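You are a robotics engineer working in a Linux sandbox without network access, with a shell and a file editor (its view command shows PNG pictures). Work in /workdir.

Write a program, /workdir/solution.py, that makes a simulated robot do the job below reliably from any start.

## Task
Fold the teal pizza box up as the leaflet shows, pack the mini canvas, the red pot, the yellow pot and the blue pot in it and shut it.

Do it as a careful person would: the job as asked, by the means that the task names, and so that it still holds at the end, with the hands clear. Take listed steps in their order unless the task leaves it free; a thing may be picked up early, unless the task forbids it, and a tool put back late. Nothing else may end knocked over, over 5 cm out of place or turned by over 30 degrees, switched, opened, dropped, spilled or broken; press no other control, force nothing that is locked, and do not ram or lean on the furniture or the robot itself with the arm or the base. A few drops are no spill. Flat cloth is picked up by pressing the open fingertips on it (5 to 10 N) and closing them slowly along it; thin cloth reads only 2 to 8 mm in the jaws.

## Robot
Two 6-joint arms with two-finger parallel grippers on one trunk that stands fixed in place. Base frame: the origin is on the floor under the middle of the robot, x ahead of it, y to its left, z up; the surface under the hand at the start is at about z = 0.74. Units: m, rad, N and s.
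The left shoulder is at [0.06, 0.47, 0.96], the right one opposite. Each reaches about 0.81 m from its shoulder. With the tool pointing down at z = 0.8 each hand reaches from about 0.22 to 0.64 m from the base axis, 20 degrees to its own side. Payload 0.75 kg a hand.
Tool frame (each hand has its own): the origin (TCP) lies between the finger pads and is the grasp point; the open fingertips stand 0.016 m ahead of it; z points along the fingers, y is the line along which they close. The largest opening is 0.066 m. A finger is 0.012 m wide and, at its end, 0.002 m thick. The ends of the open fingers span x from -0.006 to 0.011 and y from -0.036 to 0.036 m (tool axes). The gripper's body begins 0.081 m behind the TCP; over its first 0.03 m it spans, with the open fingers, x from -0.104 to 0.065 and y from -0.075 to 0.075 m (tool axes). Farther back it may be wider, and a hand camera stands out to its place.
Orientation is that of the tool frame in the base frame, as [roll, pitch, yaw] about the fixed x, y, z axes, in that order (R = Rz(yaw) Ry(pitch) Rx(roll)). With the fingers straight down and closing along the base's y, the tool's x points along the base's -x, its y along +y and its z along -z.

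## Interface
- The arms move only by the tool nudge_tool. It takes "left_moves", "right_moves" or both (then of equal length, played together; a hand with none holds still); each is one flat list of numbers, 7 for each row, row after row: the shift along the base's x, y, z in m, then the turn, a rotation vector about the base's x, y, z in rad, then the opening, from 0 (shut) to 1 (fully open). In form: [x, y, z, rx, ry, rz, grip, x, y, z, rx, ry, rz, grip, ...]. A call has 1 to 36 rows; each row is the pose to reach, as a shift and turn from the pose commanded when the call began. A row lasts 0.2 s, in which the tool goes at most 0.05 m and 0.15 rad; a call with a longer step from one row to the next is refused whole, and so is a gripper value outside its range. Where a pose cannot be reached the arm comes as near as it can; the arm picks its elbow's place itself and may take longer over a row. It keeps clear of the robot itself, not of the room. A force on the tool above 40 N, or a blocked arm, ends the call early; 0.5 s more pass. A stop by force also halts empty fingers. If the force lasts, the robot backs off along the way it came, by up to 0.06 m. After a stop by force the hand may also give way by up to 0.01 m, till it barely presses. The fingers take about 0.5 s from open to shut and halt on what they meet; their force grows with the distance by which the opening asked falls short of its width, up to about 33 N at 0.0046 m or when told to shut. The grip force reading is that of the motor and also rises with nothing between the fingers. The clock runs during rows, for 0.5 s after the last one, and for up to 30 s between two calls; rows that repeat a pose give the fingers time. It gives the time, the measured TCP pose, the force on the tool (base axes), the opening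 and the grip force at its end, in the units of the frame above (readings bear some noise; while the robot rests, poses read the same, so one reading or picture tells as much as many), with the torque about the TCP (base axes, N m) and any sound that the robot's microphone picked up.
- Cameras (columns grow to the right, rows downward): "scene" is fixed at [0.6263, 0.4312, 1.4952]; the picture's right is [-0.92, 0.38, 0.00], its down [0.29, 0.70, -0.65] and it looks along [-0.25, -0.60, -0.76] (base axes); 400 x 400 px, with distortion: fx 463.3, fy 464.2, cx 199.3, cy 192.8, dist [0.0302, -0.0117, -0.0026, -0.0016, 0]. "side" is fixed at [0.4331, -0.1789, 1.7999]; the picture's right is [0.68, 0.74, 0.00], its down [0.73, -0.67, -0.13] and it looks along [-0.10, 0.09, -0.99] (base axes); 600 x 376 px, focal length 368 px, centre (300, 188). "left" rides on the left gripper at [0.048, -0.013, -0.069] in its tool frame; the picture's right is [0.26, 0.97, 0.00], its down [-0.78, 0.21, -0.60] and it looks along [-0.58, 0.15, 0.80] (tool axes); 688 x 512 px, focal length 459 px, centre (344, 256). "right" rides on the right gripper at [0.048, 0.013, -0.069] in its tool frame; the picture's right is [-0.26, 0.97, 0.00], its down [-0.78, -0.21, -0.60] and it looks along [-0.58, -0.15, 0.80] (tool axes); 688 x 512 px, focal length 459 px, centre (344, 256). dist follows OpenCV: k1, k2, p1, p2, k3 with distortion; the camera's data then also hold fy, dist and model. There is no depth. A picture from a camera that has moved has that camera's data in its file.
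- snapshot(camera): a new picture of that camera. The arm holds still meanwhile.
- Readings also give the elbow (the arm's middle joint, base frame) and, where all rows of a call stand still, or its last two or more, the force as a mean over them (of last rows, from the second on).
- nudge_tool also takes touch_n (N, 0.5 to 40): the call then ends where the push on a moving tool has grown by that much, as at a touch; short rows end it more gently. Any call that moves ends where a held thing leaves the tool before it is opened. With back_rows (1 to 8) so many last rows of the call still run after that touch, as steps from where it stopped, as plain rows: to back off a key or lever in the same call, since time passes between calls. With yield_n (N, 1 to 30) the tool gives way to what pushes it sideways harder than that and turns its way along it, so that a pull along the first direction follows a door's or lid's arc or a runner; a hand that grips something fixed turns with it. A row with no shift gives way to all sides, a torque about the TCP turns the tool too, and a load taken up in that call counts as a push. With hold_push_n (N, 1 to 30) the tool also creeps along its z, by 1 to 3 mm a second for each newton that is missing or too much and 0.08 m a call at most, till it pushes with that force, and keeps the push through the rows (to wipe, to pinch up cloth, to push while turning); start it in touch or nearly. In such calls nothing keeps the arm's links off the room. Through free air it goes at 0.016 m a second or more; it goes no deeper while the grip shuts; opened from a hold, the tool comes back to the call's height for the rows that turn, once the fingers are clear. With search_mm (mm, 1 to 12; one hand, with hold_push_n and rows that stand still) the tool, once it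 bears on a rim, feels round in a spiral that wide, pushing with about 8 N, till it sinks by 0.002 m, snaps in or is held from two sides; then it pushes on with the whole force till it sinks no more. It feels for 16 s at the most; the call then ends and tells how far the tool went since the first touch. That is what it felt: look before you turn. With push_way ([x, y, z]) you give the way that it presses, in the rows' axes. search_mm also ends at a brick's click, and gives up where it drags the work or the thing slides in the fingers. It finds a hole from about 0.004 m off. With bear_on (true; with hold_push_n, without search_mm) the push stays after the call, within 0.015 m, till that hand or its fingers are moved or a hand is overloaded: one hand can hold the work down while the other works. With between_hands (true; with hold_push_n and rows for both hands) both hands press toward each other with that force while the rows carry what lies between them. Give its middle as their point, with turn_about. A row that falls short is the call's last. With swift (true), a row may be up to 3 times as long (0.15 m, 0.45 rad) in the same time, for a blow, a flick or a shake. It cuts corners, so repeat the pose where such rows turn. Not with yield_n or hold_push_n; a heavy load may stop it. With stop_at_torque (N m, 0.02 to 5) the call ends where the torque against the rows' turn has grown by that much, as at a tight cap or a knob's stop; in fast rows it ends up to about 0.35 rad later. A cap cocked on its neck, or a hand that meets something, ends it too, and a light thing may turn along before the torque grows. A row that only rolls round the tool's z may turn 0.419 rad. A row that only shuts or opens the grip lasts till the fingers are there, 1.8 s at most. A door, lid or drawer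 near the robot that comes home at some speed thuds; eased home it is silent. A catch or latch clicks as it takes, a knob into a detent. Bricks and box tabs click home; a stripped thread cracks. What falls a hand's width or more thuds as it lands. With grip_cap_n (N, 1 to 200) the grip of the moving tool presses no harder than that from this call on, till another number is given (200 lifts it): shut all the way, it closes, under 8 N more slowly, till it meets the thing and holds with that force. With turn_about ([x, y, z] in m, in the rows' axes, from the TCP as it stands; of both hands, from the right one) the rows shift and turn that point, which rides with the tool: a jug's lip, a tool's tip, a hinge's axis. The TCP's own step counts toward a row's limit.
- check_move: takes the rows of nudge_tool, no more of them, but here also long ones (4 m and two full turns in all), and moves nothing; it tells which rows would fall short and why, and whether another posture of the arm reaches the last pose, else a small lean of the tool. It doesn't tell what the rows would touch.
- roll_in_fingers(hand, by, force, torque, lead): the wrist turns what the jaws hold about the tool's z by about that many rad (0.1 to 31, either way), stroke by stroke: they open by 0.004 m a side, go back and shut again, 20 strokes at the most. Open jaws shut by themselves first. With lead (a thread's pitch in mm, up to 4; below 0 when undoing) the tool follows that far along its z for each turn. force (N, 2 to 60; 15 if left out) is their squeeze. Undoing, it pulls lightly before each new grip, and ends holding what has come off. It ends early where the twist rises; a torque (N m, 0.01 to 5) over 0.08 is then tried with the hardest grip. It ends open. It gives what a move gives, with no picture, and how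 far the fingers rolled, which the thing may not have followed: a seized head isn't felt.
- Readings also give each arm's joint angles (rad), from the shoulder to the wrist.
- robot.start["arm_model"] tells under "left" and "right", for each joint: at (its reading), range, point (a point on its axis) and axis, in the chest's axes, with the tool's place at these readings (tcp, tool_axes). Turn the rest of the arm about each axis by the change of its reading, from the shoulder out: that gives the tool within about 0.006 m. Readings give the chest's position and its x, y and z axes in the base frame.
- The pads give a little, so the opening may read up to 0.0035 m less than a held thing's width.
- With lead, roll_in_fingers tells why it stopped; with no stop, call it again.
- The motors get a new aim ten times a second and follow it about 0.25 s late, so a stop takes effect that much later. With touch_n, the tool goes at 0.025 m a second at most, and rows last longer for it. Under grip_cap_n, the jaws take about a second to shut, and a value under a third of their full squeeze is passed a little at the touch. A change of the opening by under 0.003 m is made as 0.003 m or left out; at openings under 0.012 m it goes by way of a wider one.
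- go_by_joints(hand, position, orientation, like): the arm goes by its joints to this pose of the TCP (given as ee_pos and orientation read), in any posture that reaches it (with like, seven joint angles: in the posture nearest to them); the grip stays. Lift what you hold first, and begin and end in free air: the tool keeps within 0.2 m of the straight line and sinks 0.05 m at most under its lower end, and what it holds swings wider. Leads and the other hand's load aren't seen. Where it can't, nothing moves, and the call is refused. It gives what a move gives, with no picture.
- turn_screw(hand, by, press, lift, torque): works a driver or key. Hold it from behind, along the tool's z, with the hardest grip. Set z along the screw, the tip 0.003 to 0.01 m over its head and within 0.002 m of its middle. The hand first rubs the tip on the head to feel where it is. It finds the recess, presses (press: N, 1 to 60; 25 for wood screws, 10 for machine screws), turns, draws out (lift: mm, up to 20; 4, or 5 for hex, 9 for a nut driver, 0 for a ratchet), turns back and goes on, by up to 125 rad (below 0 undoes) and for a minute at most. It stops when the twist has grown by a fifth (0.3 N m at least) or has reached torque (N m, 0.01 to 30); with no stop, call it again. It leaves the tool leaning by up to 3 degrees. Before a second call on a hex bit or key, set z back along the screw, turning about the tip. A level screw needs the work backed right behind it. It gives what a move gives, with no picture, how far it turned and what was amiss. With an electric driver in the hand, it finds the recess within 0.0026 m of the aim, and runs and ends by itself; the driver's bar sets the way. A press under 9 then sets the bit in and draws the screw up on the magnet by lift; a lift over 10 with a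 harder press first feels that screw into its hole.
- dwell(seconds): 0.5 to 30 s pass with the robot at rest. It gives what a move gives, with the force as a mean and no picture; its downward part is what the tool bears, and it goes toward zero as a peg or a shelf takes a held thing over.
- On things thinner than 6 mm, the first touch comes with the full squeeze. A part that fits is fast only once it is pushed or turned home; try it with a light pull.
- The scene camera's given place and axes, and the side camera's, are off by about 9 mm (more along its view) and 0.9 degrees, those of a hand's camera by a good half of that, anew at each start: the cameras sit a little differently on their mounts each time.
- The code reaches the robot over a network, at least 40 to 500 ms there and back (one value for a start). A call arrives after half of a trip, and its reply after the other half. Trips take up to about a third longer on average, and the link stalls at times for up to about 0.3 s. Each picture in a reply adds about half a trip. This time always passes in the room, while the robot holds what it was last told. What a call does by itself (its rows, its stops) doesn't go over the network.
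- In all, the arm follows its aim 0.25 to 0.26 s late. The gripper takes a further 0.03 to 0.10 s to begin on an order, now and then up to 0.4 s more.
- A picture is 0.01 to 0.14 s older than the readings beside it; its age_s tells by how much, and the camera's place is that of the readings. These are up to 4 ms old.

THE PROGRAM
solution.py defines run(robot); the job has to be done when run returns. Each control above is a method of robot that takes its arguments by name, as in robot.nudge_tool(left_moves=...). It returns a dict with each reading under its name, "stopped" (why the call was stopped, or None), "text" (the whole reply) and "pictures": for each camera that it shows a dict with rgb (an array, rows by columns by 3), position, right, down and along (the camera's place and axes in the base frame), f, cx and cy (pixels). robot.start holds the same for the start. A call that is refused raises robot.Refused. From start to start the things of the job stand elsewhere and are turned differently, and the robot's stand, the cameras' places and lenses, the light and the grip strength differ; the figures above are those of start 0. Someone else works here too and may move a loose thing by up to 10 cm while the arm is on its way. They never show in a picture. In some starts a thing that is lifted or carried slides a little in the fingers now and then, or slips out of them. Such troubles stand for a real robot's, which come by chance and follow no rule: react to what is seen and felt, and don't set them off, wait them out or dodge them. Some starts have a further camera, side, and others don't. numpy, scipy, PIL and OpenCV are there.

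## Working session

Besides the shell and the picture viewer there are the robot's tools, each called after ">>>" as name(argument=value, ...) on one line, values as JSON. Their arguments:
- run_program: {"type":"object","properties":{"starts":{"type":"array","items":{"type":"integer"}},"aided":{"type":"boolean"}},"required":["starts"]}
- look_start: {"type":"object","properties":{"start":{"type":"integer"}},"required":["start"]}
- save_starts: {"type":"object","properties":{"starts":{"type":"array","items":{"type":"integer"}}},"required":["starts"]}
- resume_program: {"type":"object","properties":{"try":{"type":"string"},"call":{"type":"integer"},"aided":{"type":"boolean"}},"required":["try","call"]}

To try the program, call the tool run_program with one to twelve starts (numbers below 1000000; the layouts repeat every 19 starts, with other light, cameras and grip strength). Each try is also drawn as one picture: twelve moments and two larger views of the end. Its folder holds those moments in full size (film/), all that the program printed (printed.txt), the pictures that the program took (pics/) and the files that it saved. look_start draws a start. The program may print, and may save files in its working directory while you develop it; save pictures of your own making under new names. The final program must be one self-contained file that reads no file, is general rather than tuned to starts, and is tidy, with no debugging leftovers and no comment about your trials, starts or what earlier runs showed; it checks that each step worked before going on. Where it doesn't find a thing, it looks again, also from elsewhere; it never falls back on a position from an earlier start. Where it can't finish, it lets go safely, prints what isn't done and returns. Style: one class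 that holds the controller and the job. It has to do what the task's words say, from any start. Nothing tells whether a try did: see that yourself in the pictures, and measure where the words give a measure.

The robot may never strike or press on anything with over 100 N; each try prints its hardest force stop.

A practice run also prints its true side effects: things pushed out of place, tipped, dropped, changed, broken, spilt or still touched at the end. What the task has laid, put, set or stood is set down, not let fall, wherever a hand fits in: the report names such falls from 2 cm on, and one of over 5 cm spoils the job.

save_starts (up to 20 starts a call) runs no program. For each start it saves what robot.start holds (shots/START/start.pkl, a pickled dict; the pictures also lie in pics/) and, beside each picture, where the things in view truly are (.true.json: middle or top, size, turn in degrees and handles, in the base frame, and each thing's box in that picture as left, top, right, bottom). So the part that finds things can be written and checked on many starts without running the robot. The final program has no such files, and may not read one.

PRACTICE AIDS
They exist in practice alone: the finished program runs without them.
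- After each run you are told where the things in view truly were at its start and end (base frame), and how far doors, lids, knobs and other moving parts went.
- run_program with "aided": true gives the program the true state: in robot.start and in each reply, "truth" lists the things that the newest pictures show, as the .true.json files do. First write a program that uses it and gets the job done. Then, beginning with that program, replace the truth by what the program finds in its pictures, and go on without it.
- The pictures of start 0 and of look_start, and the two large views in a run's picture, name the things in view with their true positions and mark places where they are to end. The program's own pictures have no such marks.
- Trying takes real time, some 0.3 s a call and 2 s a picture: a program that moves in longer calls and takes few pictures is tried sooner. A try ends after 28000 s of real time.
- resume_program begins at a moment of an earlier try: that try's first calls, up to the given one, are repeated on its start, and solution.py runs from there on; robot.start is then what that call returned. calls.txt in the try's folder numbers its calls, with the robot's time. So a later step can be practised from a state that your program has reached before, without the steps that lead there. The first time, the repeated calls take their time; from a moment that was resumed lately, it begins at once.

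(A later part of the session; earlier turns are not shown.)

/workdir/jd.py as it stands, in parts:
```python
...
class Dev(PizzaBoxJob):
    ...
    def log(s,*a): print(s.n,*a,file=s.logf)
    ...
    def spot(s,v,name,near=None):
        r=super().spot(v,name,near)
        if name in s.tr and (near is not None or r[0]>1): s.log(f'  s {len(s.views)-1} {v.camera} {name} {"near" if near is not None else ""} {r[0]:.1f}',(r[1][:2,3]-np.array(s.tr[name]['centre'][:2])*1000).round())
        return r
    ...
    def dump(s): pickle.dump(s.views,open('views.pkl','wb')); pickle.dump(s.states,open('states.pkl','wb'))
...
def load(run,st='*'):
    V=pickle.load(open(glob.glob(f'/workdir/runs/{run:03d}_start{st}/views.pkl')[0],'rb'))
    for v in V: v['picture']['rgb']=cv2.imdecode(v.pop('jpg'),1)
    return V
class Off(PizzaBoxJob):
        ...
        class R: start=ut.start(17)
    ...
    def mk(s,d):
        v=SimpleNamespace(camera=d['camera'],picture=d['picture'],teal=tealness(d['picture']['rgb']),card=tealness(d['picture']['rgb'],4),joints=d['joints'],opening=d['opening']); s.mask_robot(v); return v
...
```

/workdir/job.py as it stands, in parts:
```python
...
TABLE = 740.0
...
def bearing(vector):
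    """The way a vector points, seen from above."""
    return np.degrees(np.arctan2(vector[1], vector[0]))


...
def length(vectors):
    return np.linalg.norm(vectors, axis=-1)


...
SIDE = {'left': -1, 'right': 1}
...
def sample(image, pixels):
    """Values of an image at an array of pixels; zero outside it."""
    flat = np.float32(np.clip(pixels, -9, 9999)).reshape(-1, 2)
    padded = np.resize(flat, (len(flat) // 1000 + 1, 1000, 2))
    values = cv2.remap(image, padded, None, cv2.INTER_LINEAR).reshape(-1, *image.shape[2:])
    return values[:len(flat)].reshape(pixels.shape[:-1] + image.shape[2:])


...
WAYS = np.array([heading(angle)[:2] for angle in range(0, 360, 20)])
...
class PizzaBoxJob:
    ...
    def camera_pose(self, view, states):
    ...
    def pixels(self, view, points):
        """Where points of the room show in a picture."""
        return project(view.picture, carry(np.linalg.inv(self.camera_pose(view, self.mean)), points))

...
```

```bash
cd /workdir && cmp job.py solution.py && echo same; ls runs/088_start1000 runs/088_start1000/pics | head -100 | tr '\n' ' '; echo; head -3 runs/088_start1000/calls.txt | cut -c1-200; grep -n snapshot runs/088_start1000/calls.txt | cut -c1-60 | sed -n '20,60p' | tr '\n' ';'
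```

```text
same
runs/088_start1000: calls.txt film film.png pics printed.txt solution.py  runs/088_start1000/pics: 000_left.json 000_left.png 000_right.json 000_right.png 000_scene.json 000_scene.png 000_side.json 000_side.png 008_scene.json 008_scene.png 011_right.json 011_right.png 015_right.json 015_right.png 019_right.json 019_right.png 022_right.json 022_right.png 026_right.json 026_right.png 030_right.json 030_right.png 033_right.json 033_right.png 037_right.json 037_right.png 040_right.json 040_right.png 044_right.json 044_right.png 050_left.json 050_left.png 054_left.json 054_left.png 057_left.json 057_left.png 061_left.json 061_left.png 064_left.json 064_left.png 068_left.json 068_left.png 071_left.json 071_left.png 075_left.json 075_left.png 079_left.json 079_left.png 082_left.json 082_left.png 086_left.json 086_left.png 089_left.json 089_left.png 099_left.json 099_left.png 102_left.json 102_left.png 116_left.json 116_left.png 122_right.json 122_right.png 127_left.json 127_left.png 130_left.json 130_left.png 143_left.json 143_left.png 149_right.json 149_right.png 161_left.json 161_left.png 163_left.json 163_left.png 176_left.json 176_left.png 180_left.json 180_left.png 183_left.json 183_left.png 186_left.json 186_left.png 190_left.json 190_left.png 193_left.json 193_left.png 196_left.json 196_left.png 200_right.json 200_right.png 205_left.json 
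1 1.0 s nudge_tool
2 1.9 s go_by_joints
3 4.0 s nudge_tool
66:66 96.7 s snapshot;69:69 100.6 s snapshot;72:72 106.5 s snapshot;75:75 109.5 s snapshot;83:83 121.7 s snapshot;85:85 125.3 s snapshot;97:97 143.5 s snapshot;102:102 150.4 s snapshot;107:107 157.4 s snapshot;109:109 159.5 s snapshot;121:121 176.7 s snapshot;126:126 185.0 s snapshot;136:136 204.2 s snapshot;138:138 206.3 s snapshot;150:150 224.9 s snapshot;153:153 227.5 s snapshot;156:156 230.6 s snapshot;159:159 235.1 s snapshot;162:162 240.4 s snapshot;165:165 244.8 s snapshot;168:168 250.1 s snapshot;171:171 254.4 s snapshot;176:176 265.4 s snapshot;179:179 269.6 s snapshot;182:182 275.5 s snapshot;185:185 279.2 s snapshot;190:190 288.9 s snapshot;193:193 291.8 s snapshot;196:196 295.0 s snapshot;207:207 308.5 s snapshot;210:210 313.0 s snapshot;213:213 318.3 s snapshot;216:216 322.8 s snapshot;219:219 328.1 s snapshot;222:222 332.3 s snapshot;227:227 343.3 s snapshot;230:230 347.7 s snapshot;233:233 353.6 s snapshot;236:236 357.3 s snapshot;241:241 367.1 s snapshot;244:244 370.1 s snapshot;
```

View /workdir/runs/088_start1000/film.png

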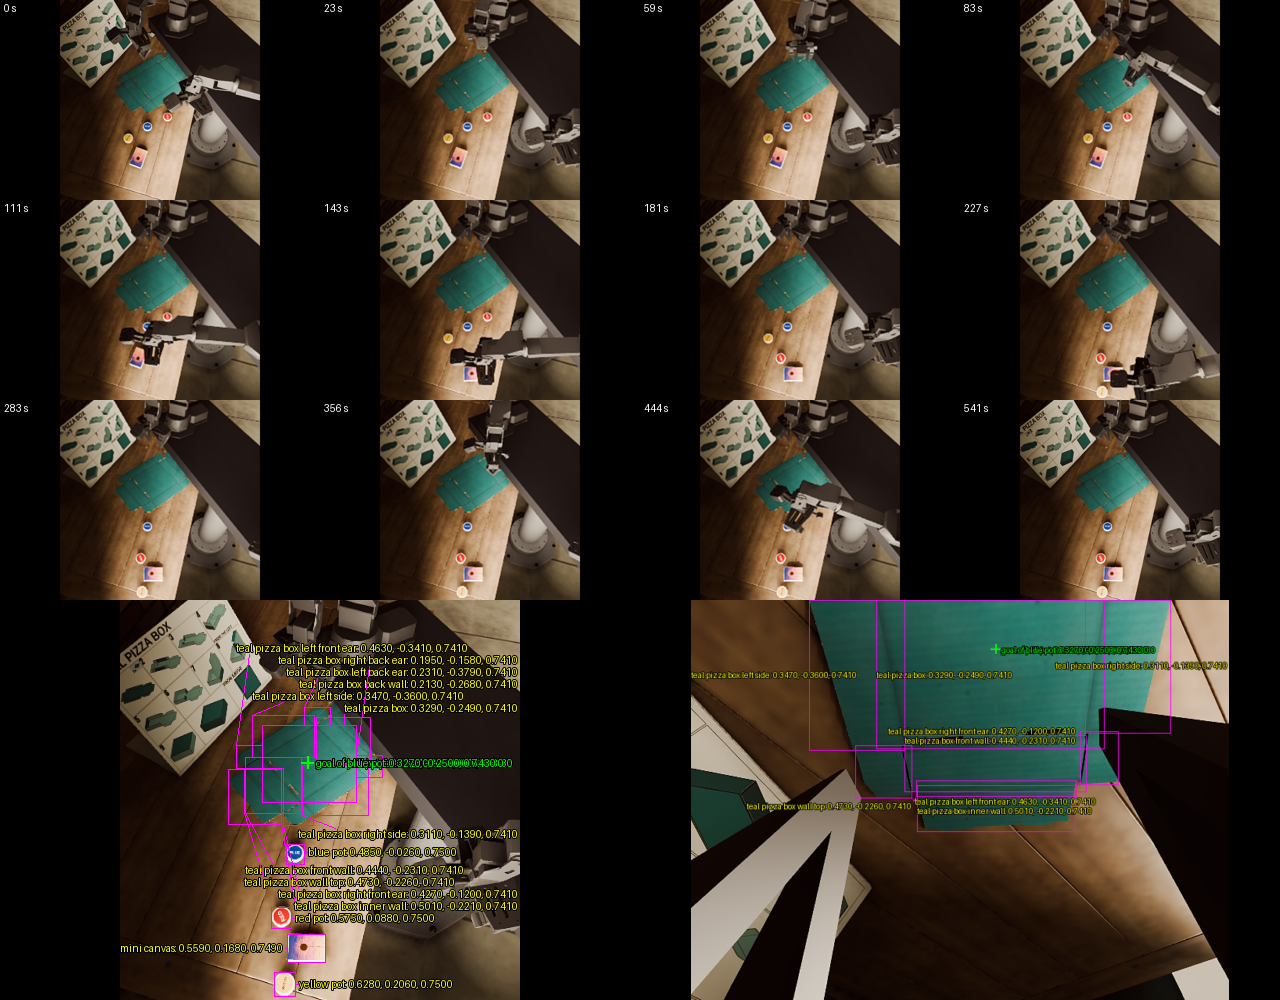

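```bash
cd /workdir && cmp job.py solution.py && wc -l job.py && grep -n "def spot_pot" -A95 job.py
```

```text
2100 job.py
402:def spot_pot(top, usable, colour):
403-    """Find a disc of this colour in a white ring, in a top view with 1 mm to the pixel."""
404-    light = np.log(cv2.GaussianBlur(top, (0, 0), 0.8) + 10)
405-    bright = cv2.morphologyEx(light.min(-1), cv2.MORPH_TOPHAT, np.ones((7, 7), np.uint8))
406-    hoop = np.float32(abs(length(np.mgrid[-21:22, -21:22].T) - 19) < 1.5)
407-    likely = cv2.filter2D(np.minimum(bright, 0.12), -1, hoop) * usable
408-    cells = np.argwhere(likely >= max(np.quantile(likely, 0.99), 1e-3))
409-    if not len(cells):
410-        return 0.0, np.zeros(2, int), 0.0
411-    disc, ring, outside = (sample(light, np.flip(cells[:, None] + radius * WAYS, -1)) for radius in (15, 19, 23.5))
412-    tint = -np.diff((disc - ring).mean(1))
413-    alike = (abs(wrap(bearing(tint.T) - colour.hue)) < colour.spread) & (length(tint) > 0.18)
414-    white = np.ptp(ring.mean(1), axis=-1) < 0.7
415-    inner = np.sort((ring - disc)[..., colour.darkest])[:, 2:7].mean(1)
416-    outer = np.sort((ring - outside).max(-1))[:, 7:12].mean(1)
417-    score = np.minimum(inner / 0.075, outer / 0.1) * alike * white
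418-    best = np.argmax(inner * (score >= score.max() / 2))
419-    return score.max(), cells[best], 0.0
420-
421-
422-def painting(spacing):
423-    """Points of the painting, a dark flower before a sunset, with their brightness and two tints."""
424-    x, y = np.mgrid[-22:23:spacing, -32:33:spacing].reshape(2, -1)
425-    radius = length(np.c_[x, y] - FLOWER[:2])
426-    shades = np.transpose([
427-        np.interp(y, (-34, -12, 0, 12, 24, 35), sky) + np.interp(radius, (5, 8, 16, 20), flower) for sky, flower in (
428-            ((0.9, 0.6, 0.2, 0, -1, -1.7), (-3.4, 0.2, 0.3, 0)),
429-            ((-1.4, -0.4, 0.7, 0.8, 1.5, 2), (-1.7, -1.2, -0.6, 0)),
430-            ((-0.6, 0.5, 1, 0.8, -1, -2.9), (0.4, -0.5, 0, 0)))])
431-    return np.c_[x, y, 0 * x], (shades - shades.mean(0)) / shades.std(0)
432-
433-
434-def spot_canvas(top, usable):
435-    """Find the painting and its turn in a top view with 1 mm to the pixel."""
436-    red, green, blue = np.moveaxis(cv2.GaussianBlur(top, (0, 0), 1) + 10, -1, 0)
437-    total = red + green + blue
438-    light = np.dstack([np.log(total), (blue - green) / total, (red - green) / total])
439-    spots = cv2.GaussianBlur(light[..., 0], (0, 0), 9) - cv2.GaussianBlur(light[..., 0], (0, 0), 4)
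440-    peaks = np.argwhere((spots == cv2.dilate(spots, np.ones((9, 9)))) & usable & (spots > 0.03))
441-    if len(peaks):
442-        heart, petals = (np.sort(sample(light[..., 0], np.flip(peaks[:, None] + radius * WAYS, -1)))
443-                         for radius in (3.5, 10))
444-        peaks = peaks[petals[:, 1] > heart[:, -3] + 0.12]
445-    if not len(peaks):
446-        return 0.0, np.zeros(2, int), 0.0
447-    for spacing, turns in ((4, np.arange(0, 360, 10)), (2, np.arange(-14, 15, 2))):
448-        points, shades = painting(spacing)
449-        poses = shift(np.c_[peaks, 0 * peaks[:, 0]])[:, None] @ spin(Z, turns + (turn if spacing == 2 else 0))
450-        poses = poses.reshape(-1, 4, 4) @ shift(-FLOWER)
451-        seen = sample(light, carry(poses, points)[..., 1::-1])
452-        scores = ((seen * shades).mean(1) / (seen.std(1) + 0.003)) @ (0.75, 0.46, 0.28)
453-        best = poses[scores.argmax()]
454-        turn, peaks = bearing(best[:, 0]), carry(best, FLOWER)[:2] + np.mgrid[-1:2, -1:2].reshape(2, -1).T
455-    return scores.max(), np.clip(best[:2, 3].round().astype(int), 0, np.array(usable.shape) - 1), turn
456-
457-
458-# ------------------------------------------------------------------------------- the workplace
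459-
460-# Places of the box (x, y, turn) at which both arms can do each part of the job.
461-FOR_SIDES, FOR_FRONT, FOR_LID, FOR_PACKING = (400, -70, 168), (370, -30, 180), (390, -10, 165), (410, 20, 165)
462-# Between these places the lid swings past the robot's pillar without touching it.
463-DETOUR = (395, -240, 25), (395, -240, 92)
464-# The part of the room that is table however the robot stands to it.
465-SURELY_TABLE = [(285, -430), (285, -12), (595, 250), (680, 165), (680, -120), (400, -430)]
466-# The part of it in which a hand that presses on the blank keeps off the leaflet.
467-PRESSABLE = [(285, -420), (285, -12), (500, 165), (570, 165), (570, -230), (390, -420)]
468-# Views that cover the table: the hand, the point it looks at and the way it looks.
469-OUTLOOKS = [('left', 480, 300, -100), ('left', 310, 300, -70), ('left', 520, -20, -60), ('left', 500, 290, 0),
470-            ('left', 640, 150, -10), ('left', 400, 380, 20), ('left', 400, 60, -70), ('left', 250, 340, -130),
471-            ('right', 550, -70, 10), ('left', 520, 130, -20), ('right', 400, -180, -30)]
472-# Points on the small panels, where a fingertip can steer the flat blank.
473-HANDLES = np.array([(side * x, y, 0.0) for side in (-1, 1) for x, y in (
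474-    (45, -175), (112, -118), (112, -60), (112, 0), (112, 60), (112, 118), (35, 117), (103, 240), (40, 336))])
475-
476-FRONT_EDGE = -93 * Y
477-FLAP_GRIP = jaws(328 * Y, -Y, Z)
478-BACK_OFF, OVER_WALL, OVER_THINGS = 80.0, 62.0, 33.0
479-# The area round the open lid in which a hand can't get down to the table.
480-BESIDE_LID = np.mgrid[-150:151:15, 120:331:15, 0:1].reshape(3, -1).T
481-# A point at which a hand may set a thing down, looking that way; the lower its cost, the better.
482-Target = namedtuple('Target', 'cost hand point look')
483-# How the lid may stand once it has been pushed over: sprung back, ajar or shut.
484-LID_CREASES = 'back wall', 'lid', 'flap'
485-LID_STATES = [{'back wall': wall, 'lid': lid, 'flap': flap}
486-              for wall, lid, flap in ((54, 10, 70), (54, 50, 72), (82, 60, 60), (84, 78, 88), (88, 93, 86))]
487-# Where in the box each thing goes, clear of the walls by the width of a finger.
488-BERTHS = {'mini canvas': (27, 30), 'red pot': (-36, 36), 'yellow pot': (-34, -38), 'blue pot': (34, -42)}
489-
490-
491-class Setback(Exception):
492-    """A move or a step did not go as planned; it may be tried again."""
493-
494-
495-class PizzaBoxJob:
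496-    """The controller of the two arms, their eyes and the job."""
497-
```

```bash
cd /workdir && ls runs/088_start1000/pics | tail -40 && cat runs/088_start1000/printed.txt | tail -20 && cat potev2.py
```

```text
316_left.json
316_left.png
319_right.json
319_right.png
322_left.json
322_left.png
325_left.json
325_left.png
331_left.json
331_left.png
334_left.json
334_left.png
337_left.json
337_left.png
348_left.json
348_left.png
352_left.json
352_left.png
355_left.json
355_left.png
358_left.json
358_left.png
361_left.json
361_left.png
364_right.json
364_right.png
370_left.json
370_left.png
373_right.json
373_right.png
376_left.json
376_left.png
379_left.json
379_left.png
385_left.json
385_left.png
388_left.json
388_left.png
391_left.json
391_left.png
Stopped at making room: the yellow pot is not to be seen. Not done: making room, raising the sides, turning the front ears in, locking the front wall, turning the back ears in, raising the lid, folding the wings, folding the flap, packing the mini canvas, packing the red pot, packing the yellow pot, packing the blue pot, shutting the box.
from jd import *
import sys,job,importlib.util
sp=importlib.util.spec_from_file_location('old','v/job_086.py'); old=importlib.util.module_from_spec(sp); sp.loader.exec_module(old)
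new=job.spot_pot; R=[]
for run,sts in ((86,(142,143,144,148,150,151,152,155,156,164,166)),(80,(133,134,135,136,137,138,139,141,145))):
    for st in sts:
        V=load(run,st); o=Off()
        for i,d in enumerate(V):
            if d['camera'] not in SIDE or not any(k in d['title'] for k in('things','room','packing the yellow','packing the blue')): continue
            o.mean=d['mean']; o.cov=d['cov']; v=o.mk(d); cam=o.camera_pose(v,o.mean)
            for name in list(THINGS)[1:]:
                if name not in V[-1]['truth']: continue
                c=np.array(d['truth'].get(name,next(w['truth'][name] for w in V if name in w['truth']))['centre'])*1000; c[2]=TABLE+20
                both=[]
                def f(*a):
                    both.extend([new(*a)]*2); return both[1]
                job.spot_pot=f; o.spot(v,name)
                px=o.pixels(v,c+21*np.array([X,-X,Y,-Y])); vis=sample(v.free,px).min()>.9 and length(c-cam[:3,3])<540
                R.append((name,st,i,vis,[(b[0],length(b[1]+(190,-280)-c[:2])) for b in both]))
for name in list(THINGS)[1:]:
    for k in(1,):
        L=[(st,i,vis,*r[k]) for n,st,i,vis,r in R if n==name]
        print(name,k,'hit',sum(vis and sc>1 and e<45 for _,_,vis,sc,e in L),'of',sum(l[2] for l in L),'false',' '.join(f'{st}/{i}:{sc:.1f}' for st,i,vis,sc,e in L if e>=45 and sc>.8))
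```

```bash
cd /workdir && ls runs/088_start1000/pics | grep png | tr '\n' ' '; grep -n "def confirm" -A48 job.py; grep -n "def spot(" -A45 job.py; grep -n "Paint(" job.py; cat jd.py
```

```text
000_left.png 000_right.png 000_scene.png 000_side.png 008_scene.png 011_right.png 015_right.png 019_right.png 022_right.png 026_right.png 030_right.png 033_right.png 037_right.png 040_right.png 044_right.png 050_left.png 054_left.png 057_left.png 061_left.png 064_left.png 068_left.png 071_left.png 075_left.png 079_left.png 082_left.png 086_left.png 089_left.png 099_left.png 102_left.png 116_left.png 122_right.png 127_left.png 130_left.png 143_left.png 149_right.png 161_left.png 163_left.png 176_left.png 180_left.png 183_left.png 186_left.png 190_left.png 193_left.png 196_left.png 200_right.png 205_left.png 209_right.png 212_left.png 215_left.png 221_left.png 224_left.png 227_left.png 239_left.png 242_left.png 246_left.png 249_left.png 252_left.png 255_right.png 261_left.png 264_right.png 267_left.png 271_left.png 276_left.png 279_left.png 282_left.png 294_left.png 297_left.png 301_left.png 304_left.png 307_left.png 310_right.png 316_left.png 319_right.png 322_left.png 325_left.png 331_left.png 334_left.png 337_left.png 348_left.png 352_left.png 355_left.png 358_left.png 361_left.png 364_right.png 370_left.png 373_right.png 376_left.png 379_left.png 385_left.png 388_left.png 391_left.png 1129:    def confirm(self, name, point, hand=None):
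1130-        """Look for a thing from close by and note its pose. Tells whether it is near that point."""
1131-        for turn in (0, -50, -100):
1132-            eye = hand or min(SIDE, key=lambda side: length(SHOULDER[side] - point))
1133-            look = np.clip(bearing(point - SHOULDER[eye]), -90, 20) + turn
1134-            score, pose = self.spot(self.peer(eye, point, look, 100), name, point)
1135-            if score > 1 and length(pose[:3, 3] - point) < 25:
1136-                self.places[name], self.last_eye = pose, eye
1137-                return True
1138-            if score > 1:
1139-                point = pose[:3, 3]
1140-            elif turn:
1141-                break
1142-        return False
1143-
1144-    def locate(self, name, hand=None):
1145-        """Find out exactly where a thing lies now."""
1146-        for _ in range(3):
1147-            if name not in self.places:
1148-                self.survey(name)
1149-            if self.confirm(name, self.places.pop(name)[:3, 3], hand):
1150-                return
1151-        raise Setback(f'the {name} is not to be seen from close by')
1152-
1153-    # --------------------------------------------------------------------------- the things
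1154-
1155-    def note_obstacles(self, name):
1156-        """Note what is in the way of a thing: the edges of the box and the other things."""
1157-        edges = on_panels(panel_poses(self.mean), EDGES.panel, EDGES.points)
1158-        self.walls = edges[edges[:, 2] > TABLE + 15]
1159-        self.obstacles = np.vstack([edges[::2]] + [carry(pose, THINGS[other].points)
1160-                                                   for other, pose in self.places.items() if other != name])
1161-
1162-    def passes(self, hand, poses, opening, margin):
1163-        """Whether a hand reaches all these poses and keeps off the raised parts of the box."""
1164-        return (self.reaches(hand, *poses)
1165-                and not within_hand(carry(np.linalg.inv(poses), self.walls), opening, margin).any())
1166-
1167-    def finger_room(self, name, tips):
1168-        """How far the fingers on both sides of a thing stay from anything else."""
1169-        return gap(carry(tips, np.outer((-1, 1), Y) * (THINGS[name].width / 2 + 9)), self.obstacles)
1170-
1171-    def grasp(self, hand, name, pose, lean):
1172-        """A pose of the tips that takes a thing with this lean and touches nothing else, or None."""
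1173-        thing = THINGS[name]
1174-        middle = pose[:3, 3] - (thing.height - 10) * Z
1175-        outward = bearing(middle - SHOULDER[hand])
1176-        if thing.colour:
1177-            looks = outward + np.array([0, -30, 30, -60, 60, -90, 90])
1008:    def spot(self, view, name, near=None):
1009-        """How well a thing shows in a picture (from 1 up it does), and the pose of its top."""
1010-        thing = THINGS[name]
1011-        low, size = ((190, -280), (540, 780)) if near is None else (near[:2] - 130, (260, 260))
1012-        x, y = np.mgrid[:size[0], :size[1]] + np.reshape(low, (2, 1, 1))
1013-        points = np.stack([x, y, np.full(x.shape, TABLE + thing.height)], -1)
1014-        pixels = self.pixels(view, points)
1015-        top = sample(np.float32(view.picture['rgb']), pixels)
1016-        sharp = length(points - self.camera_pose(view, self.mean)[:3, 3]) < 1.2 * view.picture['f']
1017-        usable = cv2.distanceTransform(np.uint8(sample(view.free, pixels) * sharp > 0.9), cv2.DIST_L2, 3) > 18
1018-        score, cell, turn = spot_pot(top, usable, thing.colour) if thing.colour else spot_canvas(top, usable)
1019-        return score, shift(points[tuple(cell)]) @ spin(Z, turn)
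1020-    # --------------------------------------------------------------------------- looking
1021-
1022-    def park(self, hand):
1023-        """Take a hand up and aside, where it is out of the other's way."""
1024-        box, place = self.box_points(), REST[hand].copy()
1025-        place[2] = box[length((box - place)[:, :2]) < 170, 2].max(initial=place[2] - 70) + 70
1026-        if length(self.goal(hand)[:3, 3] - place) > 20:
1027-            self.rise(hand, 90)
1028-            self.glide(hand, Aim(shift(place) @ tool(20 * SIDE[hand])))
1029-
1030-    def make_room(self, hand, point):
1031-        """Park the other hand if it is idle and near a point that this hand is to go to."""
1032-        other = OTHER[hand]
1033-        if not self.arms[other].busy and length(self.goal(other)[:2, 3] - point[:2]) < 300:
1034-            self.park(other)
1035-
1036-    def peer(self, hand, target, look, height, lean=0, roll=0):
1037-        """Take a picture of a point over the open fingers, from as near this pose as is safe."""
1038-        target = np.asarray(target, float)
1039-        point = target + height * (Z - heading(look) * np.tan(np.radians(SIGHT + lean)))
1040-        for _ in range(30):
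1041-            pose = shift(point) @ spin(heading(look), roll) @ tool(look, lean, look + 180)
1042-            if inside(AIRSPACE, point) and self.reaches(hand, pose):
1043-                break
1044-            point = point + 0.05 * (REST[hand] - point) * (1, 1, 0)
1045-            sight = target - point
1046-            if length(sight[:2]) > 30:
1047-                look = bearing(sight)
1048-            lean = np.clip(np.degrees(np.arctan2(length(sight[:2]), height)) - SIGHT, -20, 30)
1049-        self.make_room(hand, point)
1050-        self.glide(hand, Aim(pose, OPEN))
1051-        self.move(hand, Aim(pose))
1052-        return self.view(hand)
1053-
397:          'red pot': Thing(41, 40, 20, POT, Paint(17, 30, 2)),
398:          'yellow pot': Thing(41, 40, 20, POT, Paint(75, 18, 2)),
399:          'blue pot': Thing(41, 40, 20, POT, Paint(243, 46, 0))}
import sys,pickle,copy,time,glob,traceback
from job import *
import job,ut
SH={'right side':'Rs','left side':'Ls','right front ear':'Rfe','left front ear':'Lfe','right back ear':'Rbe','left back ear':'Lbe','front wall':'fw','wall top':'top','inner wall':'iw','back wall':'bw','lid':'lid','right wing':'Rw','left wing':'Lw','flap':'flap'}
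def tname(n): return n.replace('teal pizza box ','').replace('lid wing','wing').replace('lid flap','flap')
class Dev(PizzaBoxJob):
    def __init__(s,robot,state=None):
        s.t0=time.time(); s.n=0; s.tr={}; s.fresh={}; s.views=[]; s.states={}; s.logf=open('log.txt','w',buffering=1); s.title=''; s.fails=[]
        super().__init__(robot)
        if state:
            S=pickle.load(open(glob.glob(f'/workdir/runs/{state[0]:03d}_start{state[1]}/states.pkl')[0],'rb')); s.__dict__.update(S[state[2]])
        s.upd(robot.start)
    def log(s,*a): print(s.n,*a,file=s.logf)
    def upd(s,r):
        if r.get('truth'): s.fresh={tname(t['name']):t for t in r['truth']}; s.tr.update(s.fresh)
    def call(s,control,**k):
        r=super().call(control,**k); s.n+=1; s.upd(r)
        x=[l[:150] for l in r['text'].split('\n') if 'reach' in l or 'heard' in l or 'short' in l]
        if r.get('stopped') or x: s.log('!!',r.get('stopped'),x)
        return r
    def tb(s):
        t=s.tr.get('teal pizza box')
        return t and np.r_[np.array(t['centre'][:2])*1000,t['yaw'],t['tilt']]
    def truth(s):
        t=s.tb()
        if t is None: return ''
        return f"| {t[0]:.0f},{t[1]:.0f},{t[2]%360:.0f}"+(f' t{t[3]:.0f}' if t[3]>1 else '')+' '+' '.join(f"{v}={s.tr[k]['now']:.0f}" for k,v in SH.items() if k in s.fresh and abs(s.tr[k]['now'])>1.5)
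    def err(s):
        t=s.tb()
        if t is None: return ''
        e=s.box_place()-t[:3]
        return f"e({e[0]:.0f},{e[1]:.0f},{wrap(e[2]):.1f},t{s.mean[BOX][3]-t[3]:.0f}) "+' '.join(f"{v}{s.angle(k)-s.tr[k]['now']:+.0f}" for k,v in SH.items() if k in s.fresh and abs(s.angle(k)-s.tr[k]['now'])>3.5)
    def move_both(s,ways,**k):
        try: super().move_both(ways,**k)
        finally:
            f=sys._getframe(1); f=f.f_back if f.f_code.co_name=='move' else f; I=np.linalg.inv(s.frame); s.keep()
            s.log(f'  m {f.f_code.co_name}:{f.f_lineno}',*(f"{h[0]}{(I@s.tip(h))[:3,3].round().astype(int)} e{(I[:3,:3]@(s.tip(h)-s.goal(h))[:3,3]).round().astype(int)} o{s.width(h):.1f}/{s.squeeze(h):.0f}" for h in SIDE if h in ways or s.arms[h].busy),s.truth())
    def pause(s,t):
        super().pause(t); s.log(f'  m pause:{sys._getframe(1).f_code.co_name}',s.truth())
    def transfer(s,n,p):
        s.log('  T',n,p.hand,p.way[0][:3,3].round(),p.way[-1][:3,3].round(),f'lean {np.degrees(np.arccos(min(1,-p.way[0][2,2]))):.0f}'); super().transfer(n,p)
    def absorb(s,v):
        r=super().absorb(v); s.log(f'  v {len(s.views)-1} {v.camera} {r:.0f}',s.err()); return r
    def spot(s,v,name,near=None):
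        r=super().spot(v,name,near)
        if name in s.tr and (near is not None or r[0]>1): s.log(f'  s {len(s.views)-1} {v.camera} {name} {"near" if near is not None else ""} {r[0]:.1f}',(r[1][:2,3]-np.array(s.tr[name]['centre'][:2])*1000).round())
        return r
    def view(s,camera,reply=None):
        v=super().view(camera,reply); v.n=s.n; p=dict(v.picture)
        s.views.append(dict(camera=camera,jpg=cv2.imencode('.jpg',p.pop('rgb'),[cv2.IMWRITE_JPEG_QUALITY,96])[1],picture=p,joints=getattr(v,'joints',None),opening=getattr(v,'opening',None),truth=copy.deepcopy(s.tr),fresh=list(s.fresh),n=s.n,mean=s.mean.copy(),cov=s.cov.copy(),title=s.title))
        return v
    def keep(s): s.states[s.n]=copy.deepcopy({k:v for k,v in s.__dict__.items() if k not in('robot','views','states','reading','logf','fresh','arms','tr','outlooks','t0')}|dict(arms={h:SimpleNamespace(**dict(vars(a),backdrop=-1.0)) for h,a in s.arms.items()},tr={k:v for k,v in s.tr.items() if k in THINGS or k=='teal pizza box'}))
    def dump(s): pickle.dump(s.views,open('views.pkl','wb')); pickle.dump(s.states,open('states.pkl','wb'))
    def go(s,first=0,last=99,tries=4,pre=None):
        try:
            for k,(title,step) in list(enumerate(s.steps()))[first:last+1]:
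                s.title=title; n=[0]
                def wrapped():
                    n[0]+=1
                    if n[0]>tries: raise KeyboardInterrupt
                    try: (pre if pre and k==first and n[0]==1 else step)()
                    except Setback as e:
                        tb=traceback.extract_tb(e.__traceback__); s.log('SETBACK',e,[f'{f.name}:{f.lineno}' for f in tb[1:] if 'job' in f.filename],s.truth()); s.fails.append(f'{k}:{s.n}:{str(e)[:50]}'); raise
                t=s.attempt(wrapped); s.keep(); s.log(f'STEP {k} {title} t={s.reading["clock"]:.0f} wall={time.time()-s.t0:.0f} cpu={time.process_time():.0f}',s.truth(),s.err())
                if t: print('FAILED',k,end=' '); break
            else:
                for h in SIDE: s.park(h)
        except KeyboardInterrupt: print('FAILED',k,end=' ')
        except Exception: print(traceback.format_exc()[-500:])
        finally: s.dump(); print(s.fails,s.truth())
def load(run,st='*'):
    V=pickle.load(open(glob.glob(f'/workdir/runs/{run:03d}_start{st}/views.pkl')[0],'rb'))
    for v in V: v['picture']['rgb']=cv2.imdecode(v.pop('jpg'),1)
    return V
class Off(PizzaBoxJob):
    "offline replay"
    def __init__(s):
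        class R: start=ut.start(17)
        super().__init__(R)
    def mk(s,d):
        v=SimpleNamespace(camera=d['camera'],picture=d['picture'],teal=tealness(d['picture']['rgb']),card=tealness(d['picture']['rgb'],4),joints=d['joints'],opening=d['opening']); s.mask_robot(v); return v
    def draw(s,v,g=.7):
        im=(255*(v.picture['rgb']/255)**g).astype(np.uint8); pn,e=s.visible_edges(v,s.mean)
        for u in project(v.picture,on_panels(s.panels_in_camera(v,s.mean),pn,e[0])): cv2.circle(im,tuple(np.int32(u*8).tolist()),12,(255,255,0),-1,shift=3)
        if v.camera in SIDE:
            for k in(-1,1): cv2.polylines(im,[np.int32(project(v.picture,carry(s.tip_in_camera(v,s.mean),finger_outline(v.opening,k))))],False,(255,0,255))
        return im
def truebox(T):
    b=ut.boxpose({('teal pizza box '+k if 'teal' not in k else k).replace(' flap',' lid flap'):t for k,t in T.items()}); return np.array([b[0]*1000,b[1]*1000,np.degrees(b[2])])
```

```bash
cd /workdir && cut -c1-110 runs/088_start1000/calls.txt | sed -n 150,400p | awk '{print}' | grep -n -v snapshot | head -5; grep -c . runs/088_start1000/calls.txt; cat full.py
```

```text
2:151 226.4 s nudge_tool
3:152 227.3 s nudge_tool
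5:154 229.6 s nudge_tool
6:155 230.5 s nudge_tool
8:157 234.1 s nudge_tool
357
import os,sys; sys.path.insert(0,'/workdir')
os.environ['OMP_NUM_THREADS']=os.environ['OPENBLAS_NUM_THREADS']='1'
from jd import *
cv2.setNumThreads(1)
def run(robot): Dev(robot).go(0,99,tries=3)
```

```bash
cd /workdir && python -c "
import cv2,numpy as np
n=['176_left','180_left','183_left','186_left','190_left','193_left','196_left','212_left','215_left']
im=[cv2.putText(cv2.resize(cv2.imread(f'runs/088_start1000/pics/{k}.png'),(516,384)),k,(5,20),0,.6,(0,0,255),2) for k in n]
cv2.imwrite('v/a.png',np.vstack([np.hstack(im[i:i+3]) for i in (0,3,6)]))"
```

```text
(no output)
```

View /workdir/v/a.png

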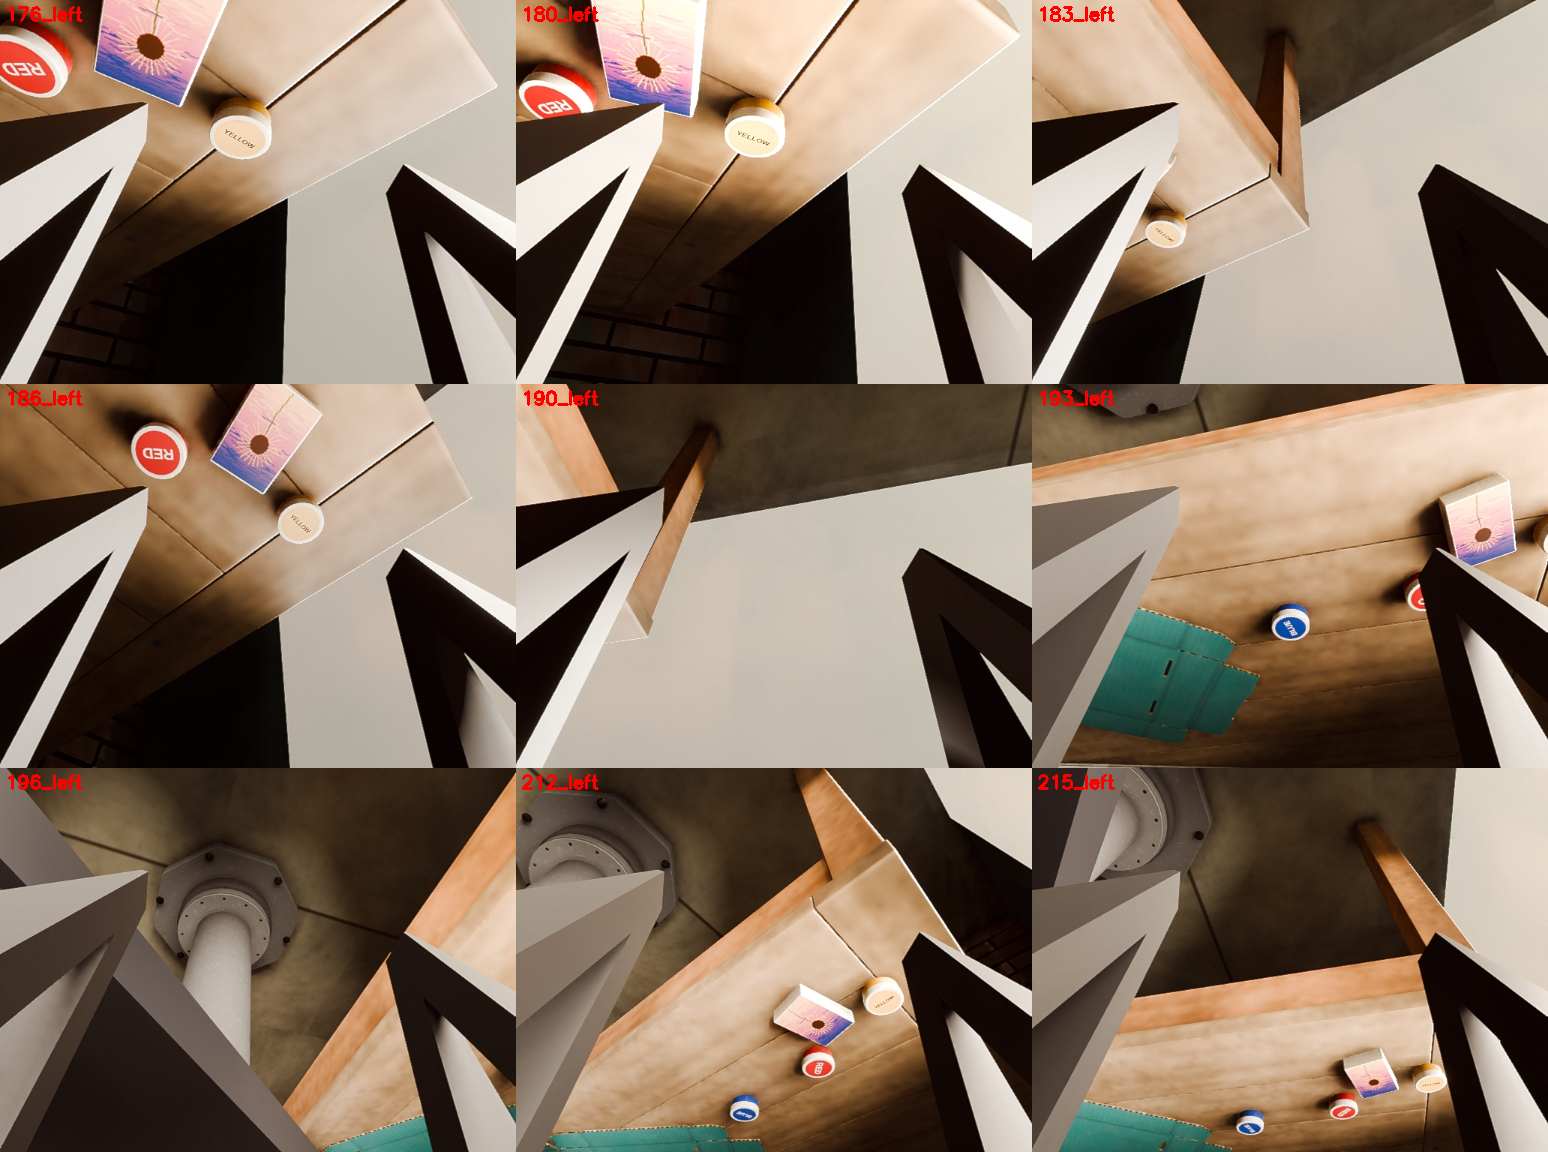

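```bash
cd /workdir && cat runs/088_start1000/pics/176_left.json; cat > pot1000.py <<'E'
from jd import *
import json,job
def pic(n):
    d=json.load(open(f'runs/088_start1000/pics/{n}.json')); d['rgb']=cv2.imread(f'runs/088_start1000/pics/{n}.png')[...,::-1].copy(); return d
for n,(u,v) in {'176_left':(321,178),'180_left':(318,180),'186_left':(401,185),'212_left':(490,305),'183_left':(179,310)}.items():
    p=pic(n); R=np.array([p['right'],p['down'],p['along']]); c=np.array(p['position'])*1000
    ray=np.array([(u-p['cx'])/p['f'],(v-p['cy'])/p['f'],1])@R; q=c+ray*(TABLE+20-c[2])/ray[2]
    x,y=np.mgrid[-40:41,-40:41]; P=(np.stack([x+q[0],y+q[1],0*x+q[2]],-1)-c)@R.T; px=P[...,:2]/P[...,2:]*p['f']+(p['cx'],p['cy'])
    top=sample(np.float32(p['rgb']),px); light=np.log(cv2.GaussianBlur(top,(0,0),.8)+10)
    cells=np.mgrid[36:45,36:45].reshape(2,-1).T
    disc,ring,out=(sample(light,np.flip(cells[:,None]+r*WAYS,-1)) for r in(15,19,23.5))
    tint=-np.diff((disc-ring).mean(1)); inner=np.sort((ring-disc)[...,2])[:,2:7].mean(1); outer=np.sort((ring-out).max(-1))[:,7:12].mean(1)
    k=inner.argmax(); print(n,q.round(),cells[k],'tint',tint[k].round(2),length(tint[k]).round(2),bearing(tint[k]).round(),'inner',inner[k].round(2),'outer',outer[k].round(2),(np.exp(disc[k].mean(0))-10).round(),(np.exp(ring[k].mean(0))-10).round())
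E
python pot1000.py
```

```text
{"position": [0.4628, 0.244, 0.9291], "right": [-0.0115, 0.9914, -0.1308], "down": [0.6004, 0.1114, 0.7919], "along": [0.7996, -0.0694, -0.5965], "f": 458.8, "cx": 344.0, "cy": 256.0, "age_s": 0.128}176_left [626. 212. 760.] [44 39] tint [0.06 0.09] 0.11 56.0 inner 0.09 outer 0.37 [242. 215. 183.] [234. 222. 208.]
180_left [633. 211. 760.] [43 38] tint [0.04 0.11] 0.12 70.0 inner 0.13 outer 0.5 [255. 241. 204.] [253. 251. 239.]
186_left [621. 204. 760.] [41 40] tint [0.07 0.09] 0.12 55.0 inner 0.13 outer 0.36 [233. 209. 181.] [230. 221. 212.]
212_left [648. 197. 760.] [43 36] tint [0.05 0.06] 0.08 53.0 inner 0.06 outer 0.26 [249. 223. 193.] [250. 235. 217.]
183_left [629. 210. 760.] [44 38] tint [0.07 0.1 ] 0.12 56.0 inner 0.14 outer 0.44 [242. 215. 184.] [240. 229. 217.]
```

```bash
cd /workdir && ls runs | grep -E '^08[0-7]' | tr '\n' ' '; nproc; cat > potev3.py <<'E'
from jd import *
import sys,job,os
from multiprocessing import Pool
cv2.setNumThreads(1)
def feats(top,usable):
    light = np.log(cv2.GaussianBlur(top, (0, 0), 0.8) + 10)
    bright = cv2.morphologyEx(light.min(-1), cv2.MORPH_TOPHAT, np.ones((7, 7), np.uint8))
    hoop = np.float32(abs(length(np.mgrid[-21:22, -21:22].T) - 19) < 1.5)
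    likely = cv2.filter2D(np.minimum(bright, 0.12), -1, hoop) * usable
    cells = np.argwhere(likely >= max(np.quantile(likely, 0.99), 1e-3))
    if not len(cells): return np.zeros((0,12))
    disc, ring, outside = (sample(light, np.flip(cells[:, None] + radius * WAYS, -1)) for radius in (15, 19, 23.5))
    tint = -np.diff((disc - ring).mean(1))
    inner = np.sort((ring - disc)[..., 2])[:, 2:7].mean(1)
    outer = np.sort((ring - outside).max(-1))[:, 7:12].mean(1)
    let=np.sort(np.concatenate([sample(light[...,0], np.flip(cells[:, None] + r * WAYS, -1)) for r in(2,5,8)],1))[:,:8].mean(1)
    F=np.c_[cells,length(tint),bearing(tint.T),inner,outer,np.ptp(ring.mean(1),axis=-1),np.exp(disc.mean(1))-10,disc[...,0].mean(1)-let,disc[...,0].std(1)]
    return F[(inner>.02)&(outer>.05)]
def one(a):
    run,st=a; V=load(run,st); o=Off(); R=[]
    if 'yellow pot' not in V[-1]['truth']: return R
    for i,d in enumerate(V):
        if d['camera'] not in SIDE or not any(k in d['title'] for k in('things','room','packing the yellow','packing the red')): continue
        o.mean=d['mean']; o.cov=d['cov']; v=o.mk(d); cam=o.camera_pose(v,o.mean); name='yellow pot'
        c=np.array(d['truth'].get(name,next(w['truth'][name] for w in V if name in w['truth']))['centre'])*1000; c[2]=TABLE+20
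        out=[]
        def f(top,us,col): out.append(feats(top,us)); return 0,np.zeros(2,int),0
        job.spot_pot=f; o.spot(v,name)
        px=o.pixels(v,c+21*np.array([X,-X,Y,-Y])); vis=sample(v.free,px).min()>.9 and length(c-cam[:3,3])<540
        R.append((run,st,i,vis,length(c-cam[:3,3]),out[0],length(out[0][:,:2]+(190,-280)-c[:2])))
    return R
A=[(int(p[5:8]),int(p.split('start')[1].split('/')[0])) for p in sorted(glob.glob('runs/08[05679]_start*/views.pkl'))]
with Pool(os.cpu_count()) as P: R=sum(P.map(one,A),[])
pickle.dump(R,open('v/potfeat.pkl','wb')); print(len(A),len(R))
E
time OMP_NUM_THREADS=1 python potev3.py
```

```text
080_start133 080_start134 080_start135 080_start136 080_start137 080_start138 080_start139 080_start140 080_start141 080_start145 080_start146 080_start147 081_start133 082_start138 083_start133 084_start138 085_start133 086_start142 086_start143 086_start144 086_start148 086_start149 086_start150 086_start151 086_start152 086_start155 086_start156 086_start164 086_start166 087_start150 087_start167 087_start168 087_start169 087_start170 087_start171 087_start172 087_start173 087_start174 087_start175 087_start176 087_start177 2
37 648
real	0m40.118s
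user	1m4.407s
sys	0m5.954s
```

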